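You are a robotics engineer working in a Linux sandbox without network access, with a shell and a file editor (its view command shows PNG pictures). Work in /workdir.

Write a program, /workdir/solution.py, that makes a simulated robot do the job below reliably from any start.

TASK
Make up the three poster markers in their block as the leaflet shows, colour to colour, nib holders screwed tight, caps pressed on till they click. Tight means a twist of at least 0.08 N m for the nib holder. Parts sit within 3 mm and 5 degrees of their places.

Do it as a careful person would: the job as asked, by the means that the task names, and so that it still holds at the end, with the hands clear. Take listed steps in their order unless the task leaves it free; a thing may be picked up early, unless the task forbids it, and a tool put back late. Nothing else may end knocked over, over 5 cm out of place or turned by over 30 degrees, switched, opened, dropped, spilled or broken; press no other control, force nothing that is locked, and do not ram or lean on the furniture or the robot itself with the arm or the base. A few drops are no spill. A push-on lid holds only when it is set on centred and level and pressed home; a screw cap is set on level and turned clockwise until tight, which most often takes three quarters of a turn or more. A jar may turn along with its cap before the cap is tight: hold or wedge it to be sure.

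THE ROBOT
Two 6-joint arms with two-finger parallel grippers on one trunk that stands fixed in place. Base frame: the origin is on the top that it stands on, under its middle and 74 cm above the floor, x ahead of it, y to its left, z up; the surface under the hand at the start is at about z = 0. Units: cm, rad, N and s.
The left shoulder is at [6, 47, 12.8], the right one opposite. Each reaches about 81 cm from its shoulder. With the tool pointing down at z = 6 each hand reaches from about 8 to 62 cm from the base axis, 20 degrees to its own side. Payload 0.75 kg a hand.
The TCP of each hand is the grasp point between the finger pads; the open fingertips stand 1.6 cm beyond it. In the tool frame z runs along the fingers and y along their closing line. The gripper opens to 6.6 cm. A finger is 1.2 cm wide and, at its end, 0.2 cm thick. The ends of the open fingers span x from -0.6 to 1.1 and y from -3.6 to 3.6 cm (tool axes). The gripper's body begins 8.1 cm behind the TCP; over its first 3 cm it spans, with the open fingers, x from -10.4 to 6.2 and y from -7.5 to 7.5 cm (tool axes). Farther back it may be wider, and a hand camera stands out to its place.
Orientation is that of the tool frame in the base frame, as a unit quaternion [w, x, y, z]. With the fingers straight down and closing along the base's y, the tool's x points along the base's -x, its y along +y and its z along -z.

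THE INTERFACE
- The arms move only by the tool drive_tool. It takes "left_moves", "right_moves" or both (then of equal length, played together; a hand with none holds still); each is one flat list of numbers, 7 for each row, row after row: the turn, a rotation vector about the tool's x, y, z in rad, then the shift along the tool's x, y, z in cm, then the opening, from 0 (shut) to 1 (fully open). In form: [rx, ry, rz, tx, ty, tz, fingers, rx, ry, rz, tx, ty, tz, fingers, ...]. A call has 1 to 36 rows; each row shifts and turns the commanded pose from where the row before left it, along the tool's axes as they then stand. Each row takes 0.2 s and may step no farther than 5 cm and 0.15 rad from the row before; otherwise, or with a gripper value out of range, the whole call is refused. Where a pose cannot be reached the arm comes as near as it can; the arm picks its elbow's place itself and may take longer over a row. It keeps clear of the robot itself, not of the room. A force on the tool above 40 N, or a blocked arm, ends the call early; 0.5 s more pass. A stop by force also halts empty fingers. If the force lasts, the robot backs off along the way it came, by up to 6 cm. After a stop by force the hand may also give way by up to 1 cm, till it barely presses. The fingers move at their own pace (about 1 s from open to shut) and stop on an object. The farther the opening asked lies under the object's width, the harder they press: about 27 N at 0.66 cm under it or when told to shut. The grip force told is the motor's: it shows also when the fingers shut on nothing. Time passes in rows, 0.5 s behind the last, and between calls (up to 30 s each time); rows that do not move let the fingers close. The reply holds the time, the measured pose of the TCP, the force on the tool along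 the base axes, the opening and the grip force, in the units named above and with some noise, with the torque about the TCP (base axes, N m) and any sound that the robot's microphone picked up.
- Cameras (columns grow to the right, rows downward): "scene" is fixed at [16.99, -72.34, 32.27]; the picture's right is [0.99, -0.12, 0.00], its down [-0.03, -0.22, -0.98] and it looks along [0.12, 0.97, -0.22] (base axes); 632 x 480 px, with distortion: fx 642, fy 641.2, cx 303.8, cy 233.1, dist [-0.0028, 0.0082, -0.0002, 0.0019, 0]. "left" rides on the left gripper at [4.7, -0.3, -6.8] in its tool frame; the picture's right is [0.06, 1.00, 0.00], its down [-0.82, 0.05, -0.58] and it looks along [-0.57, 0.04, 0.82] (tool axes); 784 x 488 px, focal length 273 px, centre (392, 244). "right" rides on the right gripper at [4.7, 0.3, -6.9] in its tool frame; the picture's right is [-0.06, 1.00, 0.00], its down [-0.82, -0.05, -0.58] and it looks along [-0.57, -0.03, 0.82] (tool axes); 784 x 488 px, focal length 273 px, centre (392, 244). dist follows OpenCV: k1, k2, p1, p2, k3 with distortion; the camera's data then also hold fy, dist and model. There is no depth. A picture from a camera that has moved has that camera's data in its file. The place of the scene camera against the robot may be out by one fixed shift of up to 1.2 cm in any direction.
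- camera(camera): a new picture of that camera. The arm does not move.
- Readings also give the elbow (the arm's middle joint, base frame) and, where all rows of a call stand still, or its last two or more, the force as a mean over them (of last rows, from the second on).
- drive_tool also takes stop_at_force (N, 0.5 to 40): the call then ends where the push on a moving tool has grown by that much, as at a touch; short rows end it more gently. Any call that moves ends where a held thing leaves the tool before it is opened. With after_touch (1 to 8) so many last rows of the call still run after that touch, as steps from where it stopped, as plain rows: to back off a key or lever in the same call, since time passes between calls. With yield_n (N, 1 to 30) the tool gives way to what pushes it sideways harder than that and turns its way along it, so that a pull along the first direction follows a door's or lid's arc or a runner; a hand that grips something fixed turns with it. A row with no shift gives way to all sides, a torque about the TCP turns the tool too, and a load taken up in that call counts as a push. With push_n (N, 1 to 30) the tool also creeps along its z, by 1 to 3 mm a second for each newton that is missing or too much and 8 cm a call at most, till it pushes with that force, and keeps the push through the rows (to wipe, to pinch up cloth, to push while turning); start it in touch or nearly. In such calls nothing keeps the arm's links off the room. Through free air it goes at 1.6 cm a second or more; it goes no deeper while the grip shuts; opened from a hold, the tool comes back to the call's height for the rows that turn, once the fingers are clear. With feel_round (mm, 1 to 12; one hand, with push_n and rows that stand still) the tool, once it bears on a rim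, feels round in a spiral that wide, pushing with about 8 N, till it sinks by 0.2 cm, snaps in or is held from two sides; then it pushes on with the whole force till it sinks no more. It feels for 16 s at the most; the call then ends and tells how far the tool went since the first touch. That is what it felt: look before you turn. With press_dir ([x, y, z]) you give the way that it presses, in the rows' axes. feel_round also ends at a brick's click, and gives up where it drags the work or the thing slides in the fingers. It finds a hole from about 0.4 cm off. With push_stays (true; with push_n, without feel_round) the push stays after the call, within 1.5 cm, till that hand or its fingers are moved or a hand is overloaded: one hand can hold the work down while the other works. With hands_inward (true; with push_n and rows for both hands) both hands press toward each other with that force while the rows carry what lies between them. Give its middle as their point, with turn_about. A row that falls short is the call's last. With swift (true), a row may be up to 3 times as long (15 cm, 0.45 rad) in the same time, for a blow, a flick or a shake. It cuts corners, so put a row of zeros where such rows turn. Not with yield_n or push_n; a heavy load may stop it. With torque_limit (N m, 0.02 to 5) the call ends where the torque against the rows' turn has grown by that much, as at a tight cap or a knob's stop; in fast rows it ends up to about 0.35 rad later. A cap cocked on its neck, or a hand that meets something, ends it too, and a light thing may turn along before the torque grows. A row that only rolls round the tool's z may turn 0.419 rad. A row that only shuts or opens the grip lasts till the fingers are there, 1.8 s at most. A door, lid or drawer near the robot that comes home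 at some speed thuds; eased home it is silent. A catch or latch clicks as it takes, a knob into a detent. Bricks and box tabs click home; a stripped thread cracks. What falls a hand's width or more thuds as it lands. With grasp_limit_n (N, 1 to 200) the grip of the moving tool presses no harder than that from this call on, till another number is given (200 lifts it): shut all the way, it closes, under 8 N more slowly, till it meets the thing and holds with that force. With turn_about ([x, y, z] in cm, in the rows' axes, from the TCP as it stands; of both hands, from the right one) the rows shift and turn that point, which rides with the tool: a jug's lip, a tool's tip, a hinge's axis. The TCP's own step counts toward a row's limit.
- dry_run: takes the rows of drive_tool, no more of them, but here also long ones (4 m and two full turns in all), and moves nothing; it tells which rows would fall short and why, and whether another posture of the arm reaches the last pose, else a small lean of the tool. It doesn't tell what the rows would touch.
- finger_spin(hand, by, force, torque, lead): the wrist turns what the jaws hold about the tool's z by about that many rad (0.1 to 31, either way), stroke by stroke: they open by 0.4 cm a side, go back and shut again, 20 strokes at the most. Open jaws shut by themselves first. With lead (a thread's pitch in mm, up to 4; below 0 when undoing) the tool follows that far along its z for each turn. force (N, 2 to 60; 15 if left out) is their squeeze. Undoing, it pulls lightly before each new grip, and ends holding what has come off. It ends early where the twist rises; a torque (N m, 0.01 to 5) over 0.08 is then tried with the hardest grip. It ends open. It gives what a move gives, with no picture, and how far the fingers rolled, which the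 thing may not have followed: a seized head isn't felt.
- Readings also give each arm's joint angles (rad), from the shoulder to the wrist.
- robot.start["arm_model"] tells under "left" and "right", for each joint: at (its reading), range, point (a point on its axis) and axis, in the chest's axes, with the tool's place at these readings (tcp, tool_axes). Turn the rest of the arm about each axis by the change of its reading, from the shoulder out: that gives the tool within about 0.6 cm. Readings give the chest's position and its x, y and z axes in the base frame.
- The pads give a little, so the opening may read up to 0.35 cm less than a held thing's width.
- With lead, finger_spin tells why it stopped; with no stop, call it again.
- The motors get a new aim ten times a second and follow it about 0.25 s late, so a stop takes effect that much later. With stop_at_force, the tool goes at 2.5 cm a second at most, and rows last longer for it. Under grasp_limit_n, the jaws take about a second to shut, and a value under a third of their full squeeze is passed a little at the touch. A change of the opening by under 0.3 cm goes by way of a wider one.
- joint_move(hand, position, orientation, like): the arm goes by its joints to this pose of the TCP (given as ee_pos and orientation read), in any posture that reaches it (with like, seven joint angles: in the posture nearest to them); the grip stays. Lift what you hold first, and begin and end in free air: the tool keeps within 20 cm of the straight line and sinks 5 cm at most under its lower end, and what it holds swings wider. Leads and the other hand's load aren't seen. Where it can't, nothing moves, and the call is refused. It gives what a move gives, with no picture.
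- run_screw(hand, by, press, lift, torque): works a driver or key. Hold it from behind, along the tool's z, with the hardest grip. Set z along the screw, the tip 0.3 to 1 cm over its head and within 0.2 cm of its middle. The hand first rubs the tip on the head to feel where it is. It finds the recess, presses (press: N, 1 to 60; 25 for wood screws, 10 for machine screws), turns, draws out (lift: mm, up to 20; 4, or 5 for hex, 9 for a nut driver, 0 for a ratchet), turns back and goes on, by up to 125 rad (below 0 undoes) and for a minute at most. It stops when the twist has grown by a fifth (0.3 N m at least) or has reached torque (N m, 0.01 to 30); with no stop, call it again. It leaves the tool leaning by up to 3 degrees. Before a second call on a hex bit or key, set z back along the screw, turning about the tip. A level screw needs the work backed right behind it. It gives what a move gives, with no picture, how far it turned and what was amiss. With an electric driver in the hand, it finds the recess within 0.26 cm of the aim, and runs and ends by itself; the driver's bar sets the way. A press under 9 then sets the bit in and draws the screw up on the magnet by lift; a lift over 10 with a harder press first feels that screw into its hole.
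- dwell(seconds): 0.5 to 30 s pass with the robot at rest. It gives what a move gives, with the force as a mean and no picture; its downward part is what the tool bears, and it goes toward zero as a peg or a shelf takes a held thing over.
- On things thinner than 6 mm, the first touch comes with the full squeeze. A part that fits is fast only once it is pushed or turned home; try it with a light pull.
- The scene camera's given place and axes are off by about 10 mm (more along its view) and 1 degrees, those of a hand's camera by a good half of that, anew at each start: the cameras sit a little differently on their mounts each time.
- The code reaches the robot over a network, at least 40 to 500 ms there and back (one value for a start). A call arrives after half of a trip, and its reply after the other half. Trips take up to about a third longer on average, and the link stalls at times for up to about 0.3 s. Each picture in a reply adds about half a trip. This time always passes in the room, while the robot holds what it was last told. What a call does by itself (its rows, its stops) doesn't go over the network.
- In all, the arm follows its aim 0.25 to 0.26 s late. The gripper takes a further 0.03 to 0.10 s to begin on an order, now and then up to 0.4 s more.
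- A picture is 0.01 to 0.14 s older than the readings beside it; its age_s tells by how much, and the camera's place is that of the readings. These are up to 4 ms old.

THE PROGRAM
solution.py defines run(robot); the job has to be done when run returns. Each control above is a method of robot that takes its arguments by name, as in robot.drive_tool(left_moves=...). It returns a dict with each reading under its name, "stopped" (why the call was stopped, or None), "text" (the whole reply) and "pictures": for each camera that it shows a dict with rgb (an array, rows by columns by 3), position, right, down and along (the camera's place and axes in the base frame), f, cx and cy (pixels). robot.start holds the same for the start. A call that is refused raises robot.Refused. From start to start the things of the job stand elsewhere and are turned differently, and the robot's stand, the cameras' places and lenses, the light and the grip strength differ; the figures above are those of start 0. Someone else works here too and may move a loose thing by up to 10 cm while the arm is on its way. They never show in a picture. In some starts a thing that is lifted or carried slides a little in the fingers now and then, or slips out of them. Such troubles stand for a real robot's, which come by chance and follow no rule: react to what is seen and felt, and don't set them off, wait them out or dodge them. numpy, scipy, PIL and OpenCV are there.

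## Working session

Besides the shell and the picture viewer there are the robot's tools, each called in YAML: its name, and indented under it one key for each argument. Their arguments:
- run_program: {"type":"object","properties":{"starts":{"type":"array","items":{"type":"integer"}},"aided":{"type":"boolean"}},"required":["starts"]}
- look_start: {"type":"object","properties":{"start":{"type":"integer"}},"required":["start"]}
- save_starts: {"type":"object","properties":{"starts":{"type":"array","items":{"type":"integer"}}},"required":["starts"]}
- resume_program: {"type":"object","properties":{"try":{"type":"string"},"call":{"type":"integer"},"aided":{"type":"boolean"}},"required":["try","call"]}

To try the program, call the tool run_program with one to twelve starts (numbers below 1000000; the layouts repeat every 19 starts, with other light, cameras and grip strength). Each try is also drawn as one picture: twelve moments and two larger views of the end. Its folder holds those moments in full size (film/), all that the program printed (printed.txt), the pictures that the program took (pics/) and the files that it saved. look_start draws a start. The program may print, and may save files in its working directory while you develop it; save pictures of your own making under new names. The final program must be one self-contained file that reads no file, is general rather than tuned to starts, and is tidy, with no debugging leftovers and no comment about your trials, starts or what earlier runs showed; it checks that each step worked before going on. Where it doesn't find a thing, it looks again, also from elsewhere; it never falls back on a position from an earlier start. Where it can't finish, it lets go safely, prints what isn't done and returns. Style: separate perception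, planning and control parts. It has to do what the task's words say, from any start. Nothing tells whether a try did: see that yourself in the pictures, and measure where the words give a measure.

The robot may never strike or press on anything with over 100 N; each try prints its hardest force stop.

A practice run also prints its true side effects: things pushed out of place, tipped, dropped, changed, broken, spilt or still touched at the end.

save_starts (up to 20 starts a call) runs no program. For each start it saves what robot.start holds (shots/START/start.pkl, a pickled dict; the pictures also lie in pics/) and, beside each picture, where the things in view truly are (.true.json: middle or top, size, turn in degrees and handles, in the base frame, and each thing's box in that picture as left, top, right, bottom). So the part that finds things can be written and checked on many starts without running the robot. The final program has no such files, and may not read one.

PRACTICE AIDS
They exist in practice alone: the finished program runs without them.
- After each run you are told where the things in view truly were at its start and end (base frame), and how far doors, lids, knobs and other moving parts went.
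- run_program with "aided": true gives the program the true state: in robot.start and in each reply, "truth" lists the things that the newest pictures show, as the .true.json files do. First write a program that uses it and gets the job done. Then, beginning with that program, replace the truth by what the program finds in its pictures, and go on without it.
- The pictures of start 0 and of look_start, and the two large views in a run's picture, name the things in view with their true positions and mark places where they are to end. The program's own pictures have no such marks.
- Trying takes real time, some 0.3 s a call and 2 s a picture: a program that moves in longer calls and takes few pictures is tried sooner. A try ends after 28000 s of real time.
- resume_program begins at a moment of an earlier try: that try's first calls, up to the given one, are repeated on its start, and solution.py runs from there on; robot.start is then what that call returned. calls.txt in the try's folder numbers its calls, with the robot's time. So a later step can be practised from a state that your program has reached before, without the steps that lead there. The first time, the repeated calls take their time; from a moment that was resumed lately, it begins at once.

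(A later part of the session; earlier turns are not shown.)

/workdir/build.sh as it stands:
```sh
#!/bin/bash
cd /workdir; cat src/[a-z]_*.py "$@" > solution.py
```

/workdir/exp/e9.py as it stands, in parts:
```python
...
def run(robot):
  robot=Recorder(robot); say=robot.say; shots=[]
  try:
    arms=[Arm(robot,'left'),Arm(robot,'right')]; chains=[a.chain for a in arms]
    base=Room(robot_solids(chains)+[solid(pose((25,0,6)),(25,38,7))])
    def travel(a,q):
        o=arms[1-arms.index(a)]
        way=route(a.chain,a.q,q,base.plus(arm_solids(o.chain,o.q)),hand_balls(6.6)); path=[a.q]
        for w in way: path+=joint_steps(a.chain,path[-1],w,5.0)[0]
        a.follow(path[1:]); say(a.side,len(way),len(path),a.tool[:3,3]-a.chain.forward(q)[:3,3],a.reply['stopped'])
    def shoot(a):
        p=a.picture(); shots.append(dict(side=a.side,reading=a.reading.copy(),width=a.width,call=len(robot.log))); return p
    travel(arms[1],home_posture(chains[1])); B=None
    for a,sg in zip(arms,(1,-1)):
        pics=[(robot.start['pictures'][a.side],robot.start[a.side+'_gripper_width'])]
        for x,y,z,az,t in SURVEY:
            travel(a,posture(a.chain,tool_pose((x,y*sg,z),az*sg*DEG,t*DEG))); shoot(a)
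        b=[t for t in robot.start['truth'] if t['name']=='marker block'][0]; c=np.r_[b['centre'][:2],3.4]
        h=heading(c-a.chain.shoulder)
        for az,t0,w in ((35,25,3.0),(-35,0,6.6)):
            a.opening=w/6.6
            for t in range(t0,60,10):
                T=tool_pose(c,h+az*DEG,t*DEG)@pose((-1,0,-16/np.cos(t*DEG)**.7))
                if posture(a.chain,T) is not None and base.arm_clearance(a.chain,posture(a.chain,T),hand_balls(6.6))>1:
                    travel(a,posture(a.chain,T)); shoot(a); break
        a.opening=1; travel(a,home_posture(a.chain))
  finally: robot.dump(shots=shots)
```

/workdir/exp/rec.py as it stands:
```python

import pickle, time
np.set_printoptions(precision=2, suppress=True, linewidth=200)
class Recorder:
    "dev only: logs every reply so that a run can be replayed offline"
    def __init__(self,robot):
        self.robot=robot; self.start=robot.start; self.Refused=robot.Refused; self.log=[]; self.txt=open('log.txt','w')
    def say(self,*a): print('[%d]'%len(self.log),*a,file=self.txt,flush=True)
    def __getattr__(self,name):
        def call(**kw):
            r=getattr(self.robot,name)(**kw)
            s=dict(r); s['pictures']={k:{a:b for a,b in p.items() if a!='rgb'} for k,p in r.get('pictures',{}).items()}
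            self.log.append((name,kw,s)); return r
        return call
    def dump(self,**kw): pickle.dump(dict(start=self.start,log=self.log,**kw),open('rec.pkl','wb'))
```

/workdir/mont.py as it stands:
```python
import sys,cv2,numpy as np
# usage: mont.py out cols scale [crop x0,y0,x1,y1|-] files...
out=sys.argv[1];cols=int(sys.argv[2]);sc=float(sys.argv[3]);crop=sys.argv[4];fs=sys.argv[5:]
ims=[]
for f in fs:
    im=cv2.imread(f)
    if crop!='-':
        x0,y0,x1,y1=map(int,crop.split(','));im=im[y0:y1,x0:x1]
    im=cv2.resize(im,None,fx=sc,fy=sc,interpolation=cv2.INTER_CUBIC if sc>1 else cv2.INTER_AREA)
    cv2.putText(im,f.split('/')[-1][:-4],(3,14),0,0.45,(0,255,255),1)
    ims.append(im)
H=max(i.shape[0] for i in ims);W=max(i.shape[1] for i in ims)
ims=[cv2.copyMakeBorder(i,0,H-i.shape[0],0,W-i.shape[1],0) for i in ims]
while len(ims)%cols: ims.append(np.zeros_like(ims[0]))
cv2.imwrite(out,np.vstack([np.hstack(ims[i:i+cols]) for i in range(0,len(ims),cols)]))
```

run_program:
  starts: [38,39]
  aided: true

```text
start 38: the program ran to its end; ended at 59 s after 31 calls; force stops 0; side effects: none; picture: runs/014_start38/film.png
truly, at the start (base frame, cm): marker block middle [24.8, 9.0, 1.7], turned 165.0 degrees; marker barrel middle [32.3, 35.0, 1.1], turned -85.0 degrees; ink cartridge middle [30.9, -19.4, 6.4], turned -75.0 degrees; marker barrel middle [17.8, 21.4, 1.1], turned -116.0 degrees; ink cartridge middle [32.1, -23.8, 6.4], turned -75.0 degrees; marker barrel middle [38.4, 28.3, 1.1], turned -104.0 degrees; ink cartridge middle [29.7, -15.1, 6.4], turned -75.0 degrees; nib holder middle [22.9, -10.1, 2.7], turned -55.0 degrees; marker cap middle [46.6, 0.8, 1.6], turned 56.0 degrees; nib holder middle [29.9, -6.6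, 2.7], turned 134.0 degrees; marker cap middle [46.1, 5.5, 1.6], turned 71.0 degrees; nib holder middle [9.9, 0.5, 2.7], turned 100.0 degrees; marker cap middle [36.0, -3.9, 1.6], turned -21.0 degrees; cartridge holder middle [30.9, -19.4, 2.0], turned -75.0 degrees; memo cube middle [36.0, -32.0, 2.5], turned -94.0 degrees; memo cube middle [26.5, -31.5, 2.5], turned -87.0 degrees
truly, at the end (base frame, cm): marker block middle [24.8, 9.0, 1.7], turned 165.0 degrees; marker barrel middle [32.3, 35.0, 1.1], turned -85.0 degrees; ink cartridge middle [30.9, -19.4, 6.4], turned -75.0 degrees; marker barrel middle [17.8, 21.4, 1.1], turned -116.0 degrees; ink cartridge middle [32.1, -23.8, 6.4], turned -75.0 degrees; marker barrel middle [38.4, 28.3, 1.1], turned -104.0 degrees; ink cartridge middle [29.7, -15.1, 6.4], turned -75.0 degrees; nib holder middle [22.9, -10.1, 2.7], turned -55.0 degrees; marker cap middle [46.6, 0.8, 1.6], turned 56.0 degrees; nib holder middle [29.9, -6.6, 2.7], turned 134.0 degrees; marker cap middle [46.1, 5.5, 1.6], turned 71.0 degrees; nib holder middle [9.9, 0.5, 2.7], turned 100.0 degrees; marker cap middle [36.0, -3.9, 1.6], turned -21.0 degrees; memo cube middle [26.0, -41.0, 2.5], turned -85.0 degrees; memo cube middle [35.5, -41.5, 2.5], turned -96.0 degrees; memo cube middle [26.5, -31.5, 2.5], turned -87.0 degrees

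start 39: the program ran to its end; ended at 69 s after 31 calls; force stops 0; side effects: none; picture: runs/014_start39/film.png
truly, at the start (base frame, cm): marker block middle [33.0, 8.1, 1.7], turned -88.0 degrees; marker barrel middle [28.8, 41.7, 1.1], turned -76.0 degrees; ink cartridge middle [37.9, -11.0, 6.4], turned -90.0 degrees; marker barrel middle [19.6, 21.2, 1.1], turned -100.0 degrees; ink cartridge middle [37.9, -15.5, 6.4], turned -90.0 degrees; marker barrel middle [18.9, 33.8, 1.1], turned -98.0 degrees; ink cartridge middle [37.9, -6.5, 6.4], turned -90.0 degrees; nib holder middle [24.7, 6.6, 2.7], turned -1.0 degrees; marker cap middle [22.9, 11.0, 1.6], turned -63.0 degrees; nib holder middle [16.0, -16.0, 2.7], turned -91.0 degrees; marker cap middle [22.2, -9.0, 1.6], turned 58.0 degrees; nib holder middle [52.7, -23.2, 2.7], turned -56.0 degrees; marker cap middle [22.1, -17.5, 1.6], turned -127.0 degrees; memo cube middle [36.0, -27.0, 2.5], turned -94.0 degrees; cartridge holder middle [37.9, -11.0, 2.0], turned -90.0 degrees; memo cube middle [26.5, -26.5, 2.5], turned -87.0 degrees
truly, at the end (base frame, cm): marker block middle [33.0, 8.1, 1.7], turned -88.0 degrees; marker barrel middle [28.8, 41.7, 1.1], turned -76.0 degrees; ink cartridge middle [37.9, -11.0, 6.4], turned -90.0 degrees; marker barrel middle [19.6, 21.2, 1.1], turned -100.0 degrees; ink cartridge middle [37.9, -15.5, 6.4], turned -90.0 degrees; marker barrel middle [18.9, 33.8, 1.1], turned -98.0 degrees; ink cartridge middle [37.9, -6.5, 6.4], turned -90.0 degrees; nib holder middle [24.7, 6.6, 2.7], turned -1.0 degrees; marker cap middle [22.9, 11.0, 1.6], turned -63.0 degrees; nib holder middle [16.0, -16.0, 2.7], turned -91.0 degrees; marker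 cap middle [22.2, -9.0, 1.6], turned 58.0 degrees; nib holder middle [52.7, -23.2, 2.7], turned -56.0 degrees; marker cap middle [22.1, -17.5, 1.6], turned -127.0 degrees; memo cube middle [26.0, -36.0, 2.5], turned -85.0 degrees; memo cube middle [35.5, -36.5, 2.5], turned -96.0 degrees; memo cube middle [26.5, -26.5, 2.5], turned -87.0 degrees
```

```bash
cd /workdir; R=$(ls -d runs/* | tail -2 | head -1); cat $R/log.txt; python3 mont.py view/m.png 4 .5 - $(ls $R/pics/*.png | grep -v /000_)
```

```text
[1] right 1 8 [-0.25 -0.19  0.12] None
[2] left 1 11 [-0.18  0.15  0.16] None
[4] left 1 4 [-0.04  0.06  0.14] None
[6] left 1 8 [ 0.01 -0.2  -0.7 ] None
[8] left 1 6 [-0.14  0.24  0.02] None
[10] left 1 8 [ 0.   -0.04 -0.23] None
[12] left 1 5 [ 0.01 -0.13 -0.06] None
[14] left 1 6 [ 0.1  -0.07  0.04] None
[16] left 1 13 [ 0.01 -0.03  0.04] None
[17] right 1 6 [ 0.13 -0.11 -0.24] None
[19] right 1 4 [-0.06 -0.04  0.17] None
[21] right 1 8 [ 0.04  0.03 -0.37] None
[23] right 1 6 [-0.2   0.24 -0.34] None
[25] right 1 8 [-0.06 -0.12 -0.04] None
[27] right 1 10 [-0.01  0.09 -0.13] None
[29] right 1 6 [ 0.08  0.03 -0.  ] None
[31] right 1 13 [-0.05 -0.13 -0.12] None
```

View /workdir/view/m.png

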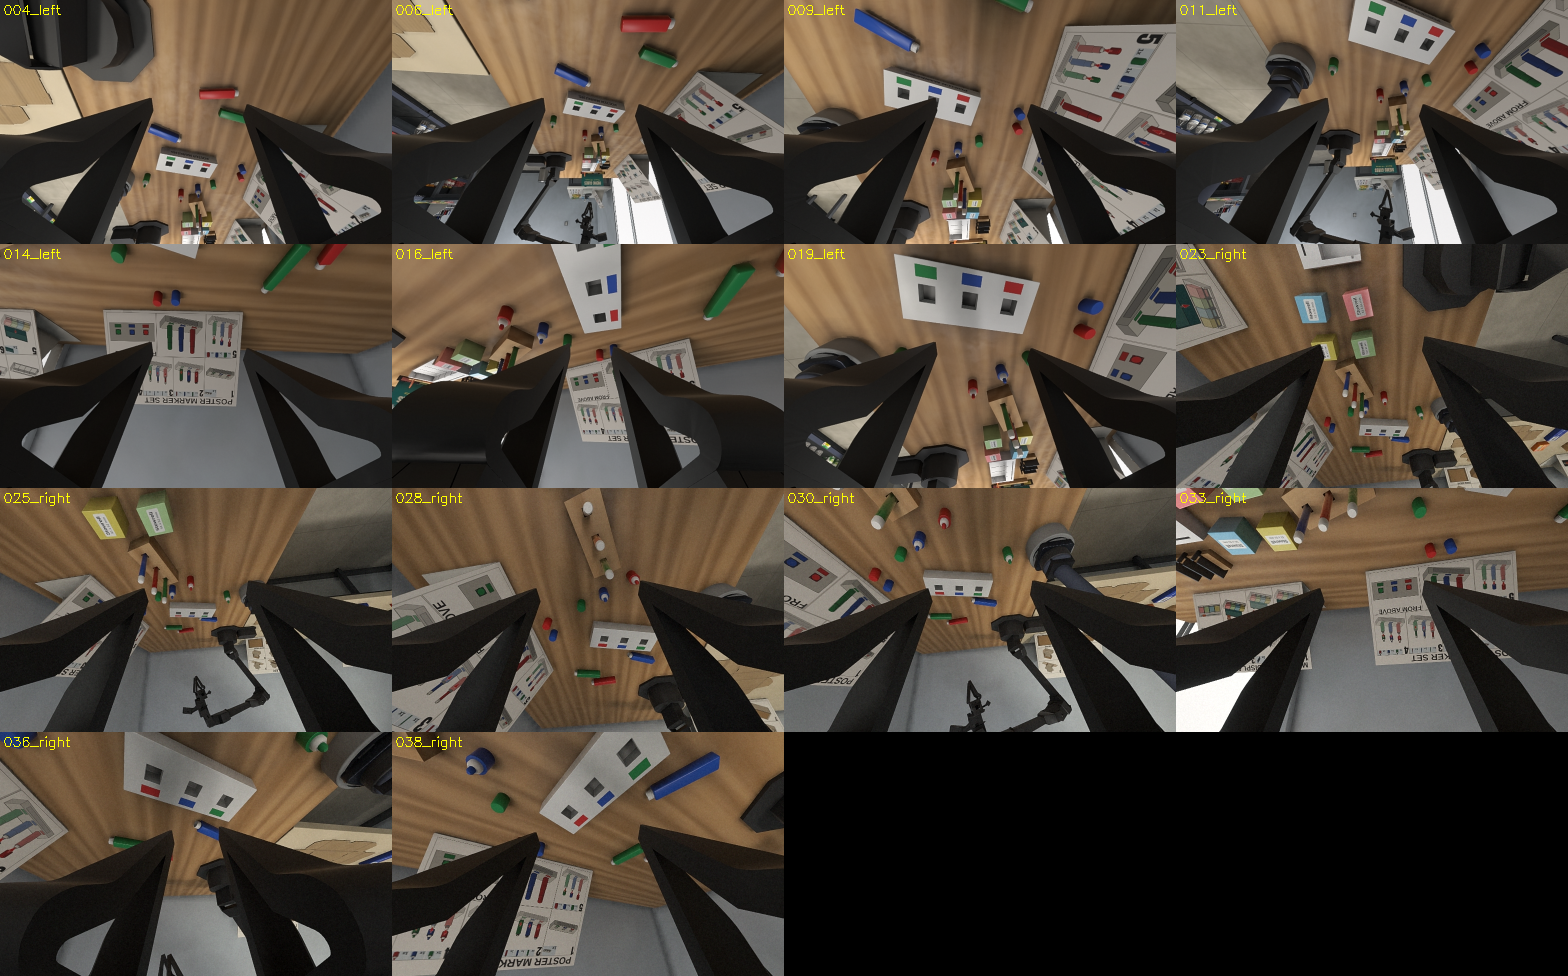

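```bash
cd /workdir && sed -i 's/@pose((-1,0,-16/@pose((1.0 if w<5 else 2.0,0,-16/' exp/e9.py && ./build.sh exp/rec.py exp/e9.py
```

```text
(no output)
```

run_program:
  starts: [40,41,42,43,44,45,46,47,48]
  aided: true

```text
start 40: the program ran to its end; ended at 58 s after 31 calls; force stops 0; side effects: none; picture: runs/015_start40/film.png
truly, at the start (base frame, cm): marker block middle [28.5, 4.0, 1.7], turned 128.0 degrees; marker barrel middle [18.5, 28.7, 1.1], turned -78.0 degrees; ink cartridge middle [39.0, -18.5, 6.4], turned -67.0 degrees; marker barrel middle [37.1, 21.1, 1.1], turned -106.0 degrees; ink cartridge middle [40.8, -22.7, 6.4], turned -67.0 degrees; marker barrel middle [40.2, 28.3, 1.1], turned -114.0 degrees; ink cartridge middle [37.3, -14.4, 6.4], turned -67.0 degrees; nib holder middle [48.5, -12.6, 2.7], turned -34.0 degrees; marker cap middle [47.7, -34.4, 1.6], turned 178.0 degrees; nib holder middle [27.9, -10.9, 2.7], turned -44.0 degrees; marker cap middle [11.5, -10.4, 1.6], turned 158.0 degrees; nib holder middle [49.5, 8.3, 2.7], turned 32.0 degrees; marker cap middle [25.3, -17.3, 1.6], turned -118.0 degrees; cartridge holder middle [39.0, -18.5, 2.0], turned -67.0 degrees; memo cube middle [26.5, -31.5, 2.5], turned -87.0 degrees; memo cube middle [36.0, -32.0, 2.5], turned -94.0 degrees
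truly, at the end (base frame, cm): marker block middle [28.5, 4.0, 1.7], turned 128.0 degrees; marker barrel middle [18.5, 28.7, 1.1], turned -78.0 degrees; ink cartridge middle [39.0, -18.5, 6.4], turned -67.0 degrees; marker barrel middle [37.1, 21.1, 1.1], turned -106.0 degrees; ink cartridge middle [40.8, -22.7, 6.4], turned -67.0 degrees; marker barrel middle [40.2, 28.3, 1.1], turned -114.0 degrees; ink cartridge middle [37.3, -14.4, 6.4], turned -67.0 degrees; nib holder middle [48.5, -12.6, 2.7], turned -34.0 degrees; marker cap middle [47.7, -34.4, 1.6], turned 178.0 degrees; nib holder middle [27.9, -10.9, 2.7], turned -44.0 degrees; marker cap middle [11.5, -10.4, 1.6], turned 158.0 degrees; nib holder middle [49.5, 8.3, 2.7], turned 32.0 degrees; marker cap middle [25.3, -17.3, 1.6], turned -118.0 degrees; memo cube middle [26.0, -41.0, 2.5], turned -85.0 degrees; memo cube middle [35.5, -41.5, 2.5], turned -96.0 degrees; memo cube middle [26.5, -31.5, 2.5], turned -87.0 degrees

start 41: the program ran to its end; ended at 67 s after 31 calls; force stops 0; side effects: none; picture: runs/015_start41/film.png
truly, at the start (base frame, cm): marker block middle [27.3, 15.3, 1.7], turned -21.0 degrees; marker barrel middle [27.7, 39.0, 1.1], turned -97.0 degrees; ink cartridge middle [39.9, -15.3, 6.4], turned -101.0 degrees; marker barrel middle [27.1, 28.3, 1.1], turned -90.0 degrees; ink cartridge middle [39.0, -19.7, 6.4], turned -101.0 degrees; marker barrel middle [42.2, 26.0, 1.1], turned -88.0 degrees; ink cartridge middle [40.8, -10.9, 6.4], turned -101.0 degrees; nib holder middle [31.0, 3.8, 2.7], turned -161.0 degrees; marker cap middle [23.5, 4.3, 1.6], turned 93.0 degrees; nib holder middle [25.6, -6.2, 2.7], turned 156.0 degrees; marker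 cap middle [29.3, -15.1, 1.6], turned 156.0 degrees; nib holder middle [15.5, -10.4, 2.7], turned -173.0 degrees; marker cap middle [36.3, 0.1, 1.6], turned -60.0 degrees; cartridge holder middle [39.9, -15.3, 2.0], turned -101.0 degrees; marker leaflet middle [58.9, 10.0, 13.3], turned -91.0 degrees; memo cube middle [36.0, -27.0, 2.5], turned -94.0 degrees
truly, at the end (base frame, cm): marker block middle [27.3, 15.3, 1.7], turned -21.0 degrees; marker barrel middle [27.7, 39.0, 1.1], turned -97.0 degrees; ink cartridge middle [39.9, -15.3, 6.4], turned -101.0 degrees; marker barrel middle [27.1, 28.3, 1.1], turned -90.0 degrees; ink cartridge middle [39.0, -19.7, 6.4], turned -101.0 degrees; marker barrel middle [42.2, 26.0, 1.1], turned -88.0 degrees; ink cartridge middle [40.8, -10.9, 6.4], turned -101.0 degrees; nib holder middle [31.0, 3.8, 2.7], turned -161.0 degrees; marker cap middle [23.5, 4.3, 1.6], turned 93.0 degrees; nib holder middle [25.6, -6.2, 2.7], turned 156.0 degrees; marker cap middle [29.3, -15.1, 1.6], turned 156.0 degrees; nib holder middle [15.5, -10.4, 2.7], turned -173.0 degrees; marker cap middle [36.3, 0.1, 1.6], turned -60.0 degrees; memo cube middle [26.0, -36.0, 2.5], turned -85.0 degrees; memo cube middle [35.5, -36.5, 2.5], turned -96.0 degrees; memo cube middle [26.5, -26.5, 2.5], turned -87.0 degrees

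start 42: the program ran to its end; ended at 58 s after 31 calls; force stops 0; side effects: none; picture: runs/015_start42/film.png
truly, at the start (base frame, cm): marker block middle [26.7, -7.9, 1.7], turned -71.0 degrees; marker barrel middle [37.8, 34.5, 1.1], turned -73.0 degrees; ink cartridge middle [39.9, -18.0, 6.4], turned -99.0 degrees; marker barrel middle [34.2, 11.0, 1.1], turned -55.0 degrees; ink cartridge middle [39.2, -22.5, 6.4], turned -99.0 degrees; marker barrel middle [19.5, 14.3, 1.1], turned -63.0 degrees; ink cartridge middle [40.6, -13.6, 6.4], turned -99.0 degrees; nib holder middle [20.4, 7.2, 2.7], turned 99.0 degrees; marker cap middle [47.8, -21.2, 1.6], turned 86.0 degrees; nib holder middle [35.3, 17.9, 2.7], turned 9.0 degrees; marker cap middle [46.7, -6.9, 1.6], turned 52.0 degrees; nib holder middle [39.8, 3.9, 2.7], turned 59.0 degrees; marker cap middle [9.2, -16.1, 1.6], turned 25.0 degrees; cartridge holder middle [39.9, -18.0, 2.0], turned -99.0 degrees; memo cube middle [36.0, -32.0, 2.5], turned -94.0 degrees; memo cube middle [26.5, -31.5, 2.5], turned -87.0 degrees
truly, at the end (base frame, cm): marker block middle [26.7, -7.9, 1.7], turned -71.0 degrees; marker barrel middle [37.8, 34.5, 1.1], turned -73.0 degrees; ink cartridge middle [39.9, -18.0, 6.4], turned -99.0 degrees; marker barrel middle [34.2, 11.0, 1.1], turned -55.0 degrees; ink cartridge middle [39.2, -22.5, 6.4], turned -99.0 degrees; marker barrel middle [19.5, 14.3, 1.1], turned -63.0 degrees; ink cartridge middle [40.6, -13.6, 6.4], turned -99.0 degrees; nib holder middle [20.4, 7.2, 2.7], turned 99.0 degrees; marker cap middle [47.8, -21.2, 1.6], turned 86.0 degrees; nib holder middle [35.3, 17.9, 2.7], turned 9.0 degrees; marker cap middle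 [46.7, -6.9, 1.6], turned 52.0 degrees; nib holder middle [39.8, 3.9, 2.7], turned 59.0 degrees; marker cap middle [9.2, -16.1, 1.6], turned 25.0 degrees; memo cube middle [26.0, -41.0, 2.5], turned -85.0 degrees; memo cube middle [35.5, -41.5, 2.5], turned -96.0 degrees; memo cube middle [26.5, -31.5, 2.5], turned -87.0 degrees

start 43: the program ran to its end; ended at 87 s after 32 calls; force stops 0; side effects: none; picture: runs/015_start43/film.png
truly, at the start (base frame, cm): marker block middle [14.6, -2.6, 1.7], turned -71.0 degrees; marker barrel middle [19.8, 33.8, 1.1], turned -78.0 degrees; ink cartridge middle [41.5, -11.3, 6.4], turned -86.0 degrees; marker barrel middle [33.3, 22.2, 1.1], turned -98.0 degrees; ink cartridge middle [41.9, -15.8, 6.4], turned -86.0 degrees; marker barrel middle [32.8, 33.4, 1.1], turned -110.0 degrees; ink cartridge middle [41.2, -6.8, 6.4], turned -86.0 degrees; nib holder middle [12.4, -21.1, 2.7], turned 153.0 degrees; marker cap middle [46.6, 8.9, 1.6], turned -122.0 degrees; nib holder middle [17.5, 14.1, 2.7], turned -122.0 degrees; marker cap middle [42.5, 0.1, 1.6], turned 63.0 degrees; nib holder middle [35.4, 3.9, 2.7], turned 162.0 degrees; marker cap middle [33.6, -9.1, 1.6], turned 130.0 degrees; cartridge holder middle [41.5, -11.3, 2.0], turned -86.0 degrees; memo cube middle [36.0, -27.0, 2.5], turned -94.0 degrees; memo cube middle [26.5, -26.5, 2.5], turned -87.0 degrees
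truly, at the end (base frame, cm): marker block middle [14.6, -2.6, 1.7], turned -71.0 degrees; marker barrel middle [19.8, 33.8, 1.1], turned -78.0 degrees; ink cartridge middle [41.5, -11.3, 6.4], turned -86.0 degrees; marker barrel middle [33.3, 22.2, 1.1], turned -98.0 degrees; ink cartridge middle [41.9, -15.8, 6.4], turned -86.0 degrees; marker barrel middle [32.8, 33.4, 1.1], turned -110.0 degrees; ink cartridge middle [41.2, -6.8, 6.4], turned -86.0 degrees; nib holder middle [12.4, -21.1, 2.7], turned 153.0 degrees; marker cap middle [46.6, 8.9, 1.6], turned -122.0 degrees; nib holder middle [17.5, 14.1, 2.7], turned -122.0 degrees; marker cap middle [42.5, 0.1, 1.6], turned 63.0 degrees; nib holder middle [35.4, 3.9, 2.7], turned 162.0 degrees; marker cap middle [33.6, -9.1, 1.6], turned 130.0 degrees; memo cube middle [26.0, -36.0, 2.5], turned -85.0 degrees; memo cube middle [35.5, -36.5, 2.5], turned -96.0 degrees; memo cube middle [26.5, -26.5, 2.5], turned -87.0 degrees

start 44: the program ran to its end; ended at 66 s after 31 calls; force stops 0; side effects: none; picture: runs/015_start44/film.png
truly, at the start (base frame, cm): marker block middle [20.0, 17.5, 1.7], turned -52.0 degrees; marker barrel middle [34.5, 46.1, 1.1], turned -80.0 degrees; ink cartridge middle [40.4, -9.7, 6.4], turned -91.0 degrees; marker barrel middle [39.8, 31.4, 1.1], turned -92.0 degrees; ink cartridge middle [40.3, -14.2, 6.4], turned -91.0 degrees; marker barrel middle [20.3, 35.3, 1.1], turned -75.0 degrees; ink cartridge middle [40.5, -5.2, 6.4], turned -91.0 degrees; nib holder middle [36.8, 22.5, 2.7], turned -3.0 degrees; marker cap middle [48.2, 22.9, 1.6], turned 56.0 degrees; nib holder middle [39.0, 13.2, 2.7], turned 146.0 degrees; marker cap middle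 [37.6, 2.6, 1.6], turned 18.0 degrees; nib holder middle [48.2, 14.5, 2.7], turned -158.0 degrees; marker cap middle [30.9, -3.6, 1.6], turned 53.0 degrees; cartridge holder middle [40.4, -9.7, 2.0], turned -91.0 degrees; memo cube middle [26.5, -21.5, 2.5], turned -87.0 degrees; memo cube middle [36.0, -22.0, 2.5], turned -94.0 degrees
truly, at the end (base frame, cm): marker block middle [20.0, 17.5, 1.7], turned -52.0 degrees; marker barrel middle [34.5, 46.1, 1.1], turned -80.0 degrees; ink cartridge middle [40.4, -9.7, 6.4], turned -91.0 degrees; marker barrel middle [39.8, 31.4, 1.1], turned -92.0 degrees; ink cartridge middle [40.3, -14.2, 6.4], turned -91.0 degrees; marker barrel middle [20.3, 35.3, 1.1], turned -75.0 degrees; ink cartridge middle [40.5, -5.2, 6.4], turned -91.0 degrees; nib holder middle [36.8, 22.5, 2.7], turned -3.0 degrees; marker cap middle [48.2, 22.9, 1.6], turned 56.0 degrees; nib holder middle [39.0, 13.2, 2.7], turned 146.0 degrees; marker cap middle [37.6, 2.6, 1.6], turned 18.0 degrees; nib holder middle [48.2, 14.5, 2.7], turned -158.0 degrees; marker cap middle [30.9, -3.6, 1.6], turned 53.0 degrees; memo cube middle [26.0, -31.0, 2.5], turned -85.0 degrees; display base middle [29.5, -50.0, 1.8], turned -90.0 degrees; memo cube middle [35.5, -31.5, 2.5], turned -96.0 degrees

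start 45: the program ran to its end; ended at 59 s after 31 calls; force stops 0; side effects: none; picture: runs/015_start45/film.png
truly, at the start (base frame, cm): marker block middle [22.8, 8.2, 1.7], turned -83.0 degrees; marker barrel middle [20.0, 33.6, 1.1], turned -115.0 degrees; ink cartridge middle [33.1, -14.7, 6.4], turned -86.0 degrees; marker barrel middle [25.8, 22.0, 1.1], turned -84.0 degrees; ink cartridge middle [33.4, -19.2, 6.4], turned -86.0 degrees; marker barrel middle [32.5, 28.4, 1.1], turned -102.0 degrees; ink cartridge middle [32.7, -10.2, 6.4], turned -86.0 degrees; nib holder middle [7.0, 9.7, 2.7], turned -151.0 degrees; marker cap middle [36.0, 3.3, 1.6], turned -167.0 degrees; nib holder middle [23.2, -8.9, 2.7], turned -66.0 degrees; marker cap middle [26.4, -23.6, 1.6], turned 154.0 degrees; nib holder middle [40.2, -19.2, 2.7], turned -16.0 degrees; marker cap middle [35.3, -1.2, 1.6], turned -9.0 degrees; marker leaflet middle [51.9, 16.7, 13.3], turned -95.0 degrees; cartridge holder middle [33.1, -14.7, 2.0], turned -86.0 degrees; memo cube middle [31.0, -32.0, 2.5], turned -94.0 degrees
truly, at the end (base frame, cm): marker block middle [22.8, 8.2, 1.7], turned -83.0 degrees; marker barrel middle [20.0, 33.6, 1.1], turned -115.0 degrees; ink cartridge middle [33.1, -14.7, 6.4], turned -86.0 degrees; marker barrel middle [25.8, 22.0, 1.1], turned -84.0 degrees; ink cartridge middle [33.4, -19.2, 6.4], turned -86.0 degrees; marker barrel middle [32.5, 28.4, 1.1], turned -102.0 degrees; ink cartridge middle [32.7, -10.2, 6.4], turned -86.0 degrees; nib holder middle [7.0, 9.7, 2.7], turned -151.0 degrees; marker cap middle [36.0, 3.3, 1.6], turned -167.0 degrees; nib holder middle [23.2, -8.9, 2.7], turned -66.0 degrees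; marker cap middle [26.4, -23.6, 1.6], turned 154.0 degrees; nib holder middle [40.2, -19.2, 2.7], turned -16.0 degrees; marker cap middle [35.3, -1.2, 1.6], turned -9.0 degrees; memo cube middle [30.5, -41.5, 2.5], turned -96.0 degrees; memo cube middle [21.0, -41.0, 2.5], turned -85.0 degrees; memo cube middle [31.0, -32.0, 2.5], turned -94.0 degrees

start 46: the program ran to its end; ended at 68 s after 31 calls; force stops 0; side effects: none; picture: runs/015_start46/film.png
truly, at the start (base frame, cm): marker block middle [39.3, 8.9, 1.7], turned -4.0 degrees; marker barrel middle [19.2, 31.5, 1.1], turned -81.0 degrees; ink cartridge middle [32.7, -17.5, 6.4], turned -63.0 degrees; marker barrel middle [35.4, 17.7, 1.1], turned -77.0 degrees; ink cartridge middle [34.7, -21.5, 6.4], turned -63.0 degrees; marker barrel middle [33.6, 26.5, 1.1], turned -90.0 degrees; ink cartridge middle [30.6, -13.5, 6.4], turned -63.0 degrees; nib holder middle [43.2, -11.4, 2.7], turned -92.0 degrees; marker cap middle [21.5, -13.2, 1.6], turned 87.0 degrees; nib holder middle [17.9, 21.4, 2.7], turned -101.0 degrees; marker cap middle [16.4, -4.3, 1.6], turned 166.0 degrees; nib holder middle [45.0, -1.3, 2.7], turned 92.0 degrees; marker cap middle [22.6, 0.5, 1.6], turned 114.0 degrees; cartridge holder middle [32.7, -17.5, 2.0], turned -63.0 degrees; memo cube middle [36.0, -32.0, 2.5], turned -94.0 degrees; memo cube middle [26.5, -31.5, 2.5], turned -87.0 degrees
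truly, at the end (base frame, cm): marker block middle [39.3, 8.9, 1.7], turned -4.0 degrees; marker barrel middle [19.2, 31.5, 1.1], turned -81.0 degrees; ink cartridge middle [32.7, -17.5, 6.4], turned -63.0 degrees; marker barrel middle [35.4, 17.7, 1.1], turned -77.0 degrees; ink cartridge middle [34.7, -21.5, 6.4], turned -63.0 degrees; marker barrel middle [33.6, 26.5, 1.1], turned -90.0 degrees; ink cartridge middle [30.6, -13.5, 6.4], turned -63.0 degrees; nib holder middle [43.2, -11.4, 2.7], turned -92.0 degrees; marker cap middle [21.5, -13.2, 1.6], turned 87.0 degrees; nib holder middle [17.9, 21.4, 2.7], turned -101.0 degrees; marker cap middle [16.4, -4.3, 1.6], turned 166.0 degrees; nib holder middle [45.0, -1.3, 2.7], turned 92.0 degrees; marker cap middle [22.6, 0.5, 1.6], turned 114.0 degrees; memo cube middle [26.0, -41.0, 2.5], turned -85.0 degrees; memo cube middle [35.5, -41.5, 2.5], turned -96.0 degrees; memo cube middle [26.5, -31.5, 2.5], turned -87.0 degrees

start 47: the program ran to its end; ended at 63 s after 31 calls; force stops 0; side effects: none; picture: runs/015_start47/film.png
truly, at the start (base frame, cm): marker block middle [26.9, 16.7, 1.7], turned -19.0 degrees; marker barrel middle [37.9, 40.1, 1.1], turned -98.0 degrees; ink cartridge middle [37.3, -2.1, 6.4], turned -98.0 degrees; marker barrel middle [27.5, 26.6, 1.1], turned -90.0 degrees; ink cartridge middle [36.7, -6.6, 6.4], turned -98.0 degrees; marker barrel middle [22.7, 33.7, 1.1], turned -61.0 degrees; ink cartridge middle [37.9, 2.3, 6.4], turned -98.0 degrees; nib holder middle [26.5, 6.3, 2.7], turned 2.0 degrees; marker cap middle [28.8, -0.4, 1.6], turned 136.0 degrees; nib holder middle [10.9, -8.0, 2.7], turned -159.0 degrees; marker cap middle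 [18.5, 5.9, 1.6], turned 33.0 degrees; nib holder middle [37.0, 27.2, 2.7], turned 67.0 degrees; marker cap middle [17.9, -3.5, 1.6], turned 157.0 degrees; cartridge holder middle [37.3, -2.1, 2.0], turned -98.0 degrees; memo cube middle [36.0, -27.0, 2.5], turned -94.0 degrees; memo cube middle [26.5, -26.5, 2.5], turned -87.0 degrees
truly, at the end (base frame, cm): marker block middle [26.9, 16.7, 1.7], turned -19.0 degrees; marker barrel middle [37.9, 40.1, 1.1], turned -98.0 degrees; ink cartridge middle [37.3, -2.1, 6.4], turned -98.0 degrees; marker barrel middle [27.5, 26.6, 1.1], turned -90.0 degrees; ink cartridge middle [36.7, -6.6, 6.4], turned -98.0 degrees; marker barrel middle [22.7, 33.7, 1.1], turned -61.0 degrees; ink cartridge middle [37.9, 2.3, 6.4], turned -98.0 degrees; nib holder middle [26.5, 6.3, 2.7], turned 2.0 degrees; marker cap middle [28.8, -0.4, 1.6], turned 136.0 degrees; nib holder middle [10.9, -8.0, 2.7], turned -159.0 degrees; marker cap middle [18.5, 5.9, 1.6], turned 33.0 degrees; nib holder middle [37.0, 27.2, 2.7], turned 67.0 degrees; marker cap middle [17.9, -3.5, 1.6], turned 157.0 degrees; memo cube middle [26.0, -36.0, 2.5], turned -85.0 degrees; memo cube middle [35.5, -36.5, 2.5], turned -96.0 degrees; display base middle [29.5, -55.0, 1.8], turned -90.0 degrees

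start 48: the program ran to its end; ended at 62 s after 31 calls; force stops 0; side effects: none; picture: runs/015_start48/film.png
truly, at the start (base frame, cm): marker block middle [13.8, 1.5, 1.7], turned 92.0 degrees; marker barrel middle [26.2, 30.2, 1.1], turned -88.0 degrees; ink cartridge middle [31.1, -22.6, 6.4], turned -94.0 degrees; marker barrel middle [28.2, 10.6, 1.1], turned -95.0 degrees; ink cartridge middle [30.8, -27.1, 6.4], turned -94.0 degrees; marker barrel middle [32.8, 23.6, 1.1], turned -88.0 degrees; ink cartridge middle [31.4, -18.1, 6.4], turned -94.0 degrees; nib holder middle [32.9, 0.3, 2.7], turned 118.0 degrees; marker cap middle [23.6, -2.2, 1.6], turned -155.0 degrees; nib holder middle [39.3, 2.1, 2.7], turned -15.0 degrees; marker cap middle [19.9, -30.5, 1.6], turned -167.0 degrees; nib holder middle [21.9, -22.6, 2.7], turned 135.0 degrees; marker cap middle [12.4, -34.2, 1.6], turned 60.0 degrees; cartridge holder middle [31.1, -22.6, 2.0], turned -94.0 degrees; memo cube middle [31.0, -37.0, 2.5], turned -94.0 degrees; memo cube middle [21.5, -36.5, 2.5], turned -87.0 degrees
truly, at the end (base frame, cm): marker block middle [13.8, 1.5, 1.7], turned 92.0 degrees; marker barrel middle [26.2, 30.2, 1.1], turned -88.0 degrees; ink cartridge middle [31.1, -22.6, 6.4], turned -94.0 degrees; marker barrel middle [28.2, 10.6, 1.1], turned -95.0 degrees; ink cartridge middle [30.8, -27.1, 6.4], turned -94.0 degrees; marker barrel middle [32.8, 23.6, 1.1], turned -88.0 degrees; ink cartridge middle [31.4, -18.1, 6.4], turned -94.0 degrees; nib holder middle [32.9, 0.3, 2.7], turned 118.0 degrees; marker cap middle [23.6, -2.2, 1.6], turned -155.0 degrees; nib holder middle [39.3, 2.1, 2.7], turned -15.0 degrees; marker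 cap middle [19.9, -30.5, 1.6], turned -167.0 degrees; nib holder middle [21.9, -22.6, 2.7], turned 135.0 degrees; marker cap middle [12.4, -34.2, 1.6], turned 60.0 degrees; memo cube middle [31.0, -37.0, 2.5], turned -94.0 degrees; memo cube middle [30.5, -46.5, 2.5], turned -96.0 degrees; memo cube middle [21.5, -36.5, 2.5], turned -87.0 degrees
```

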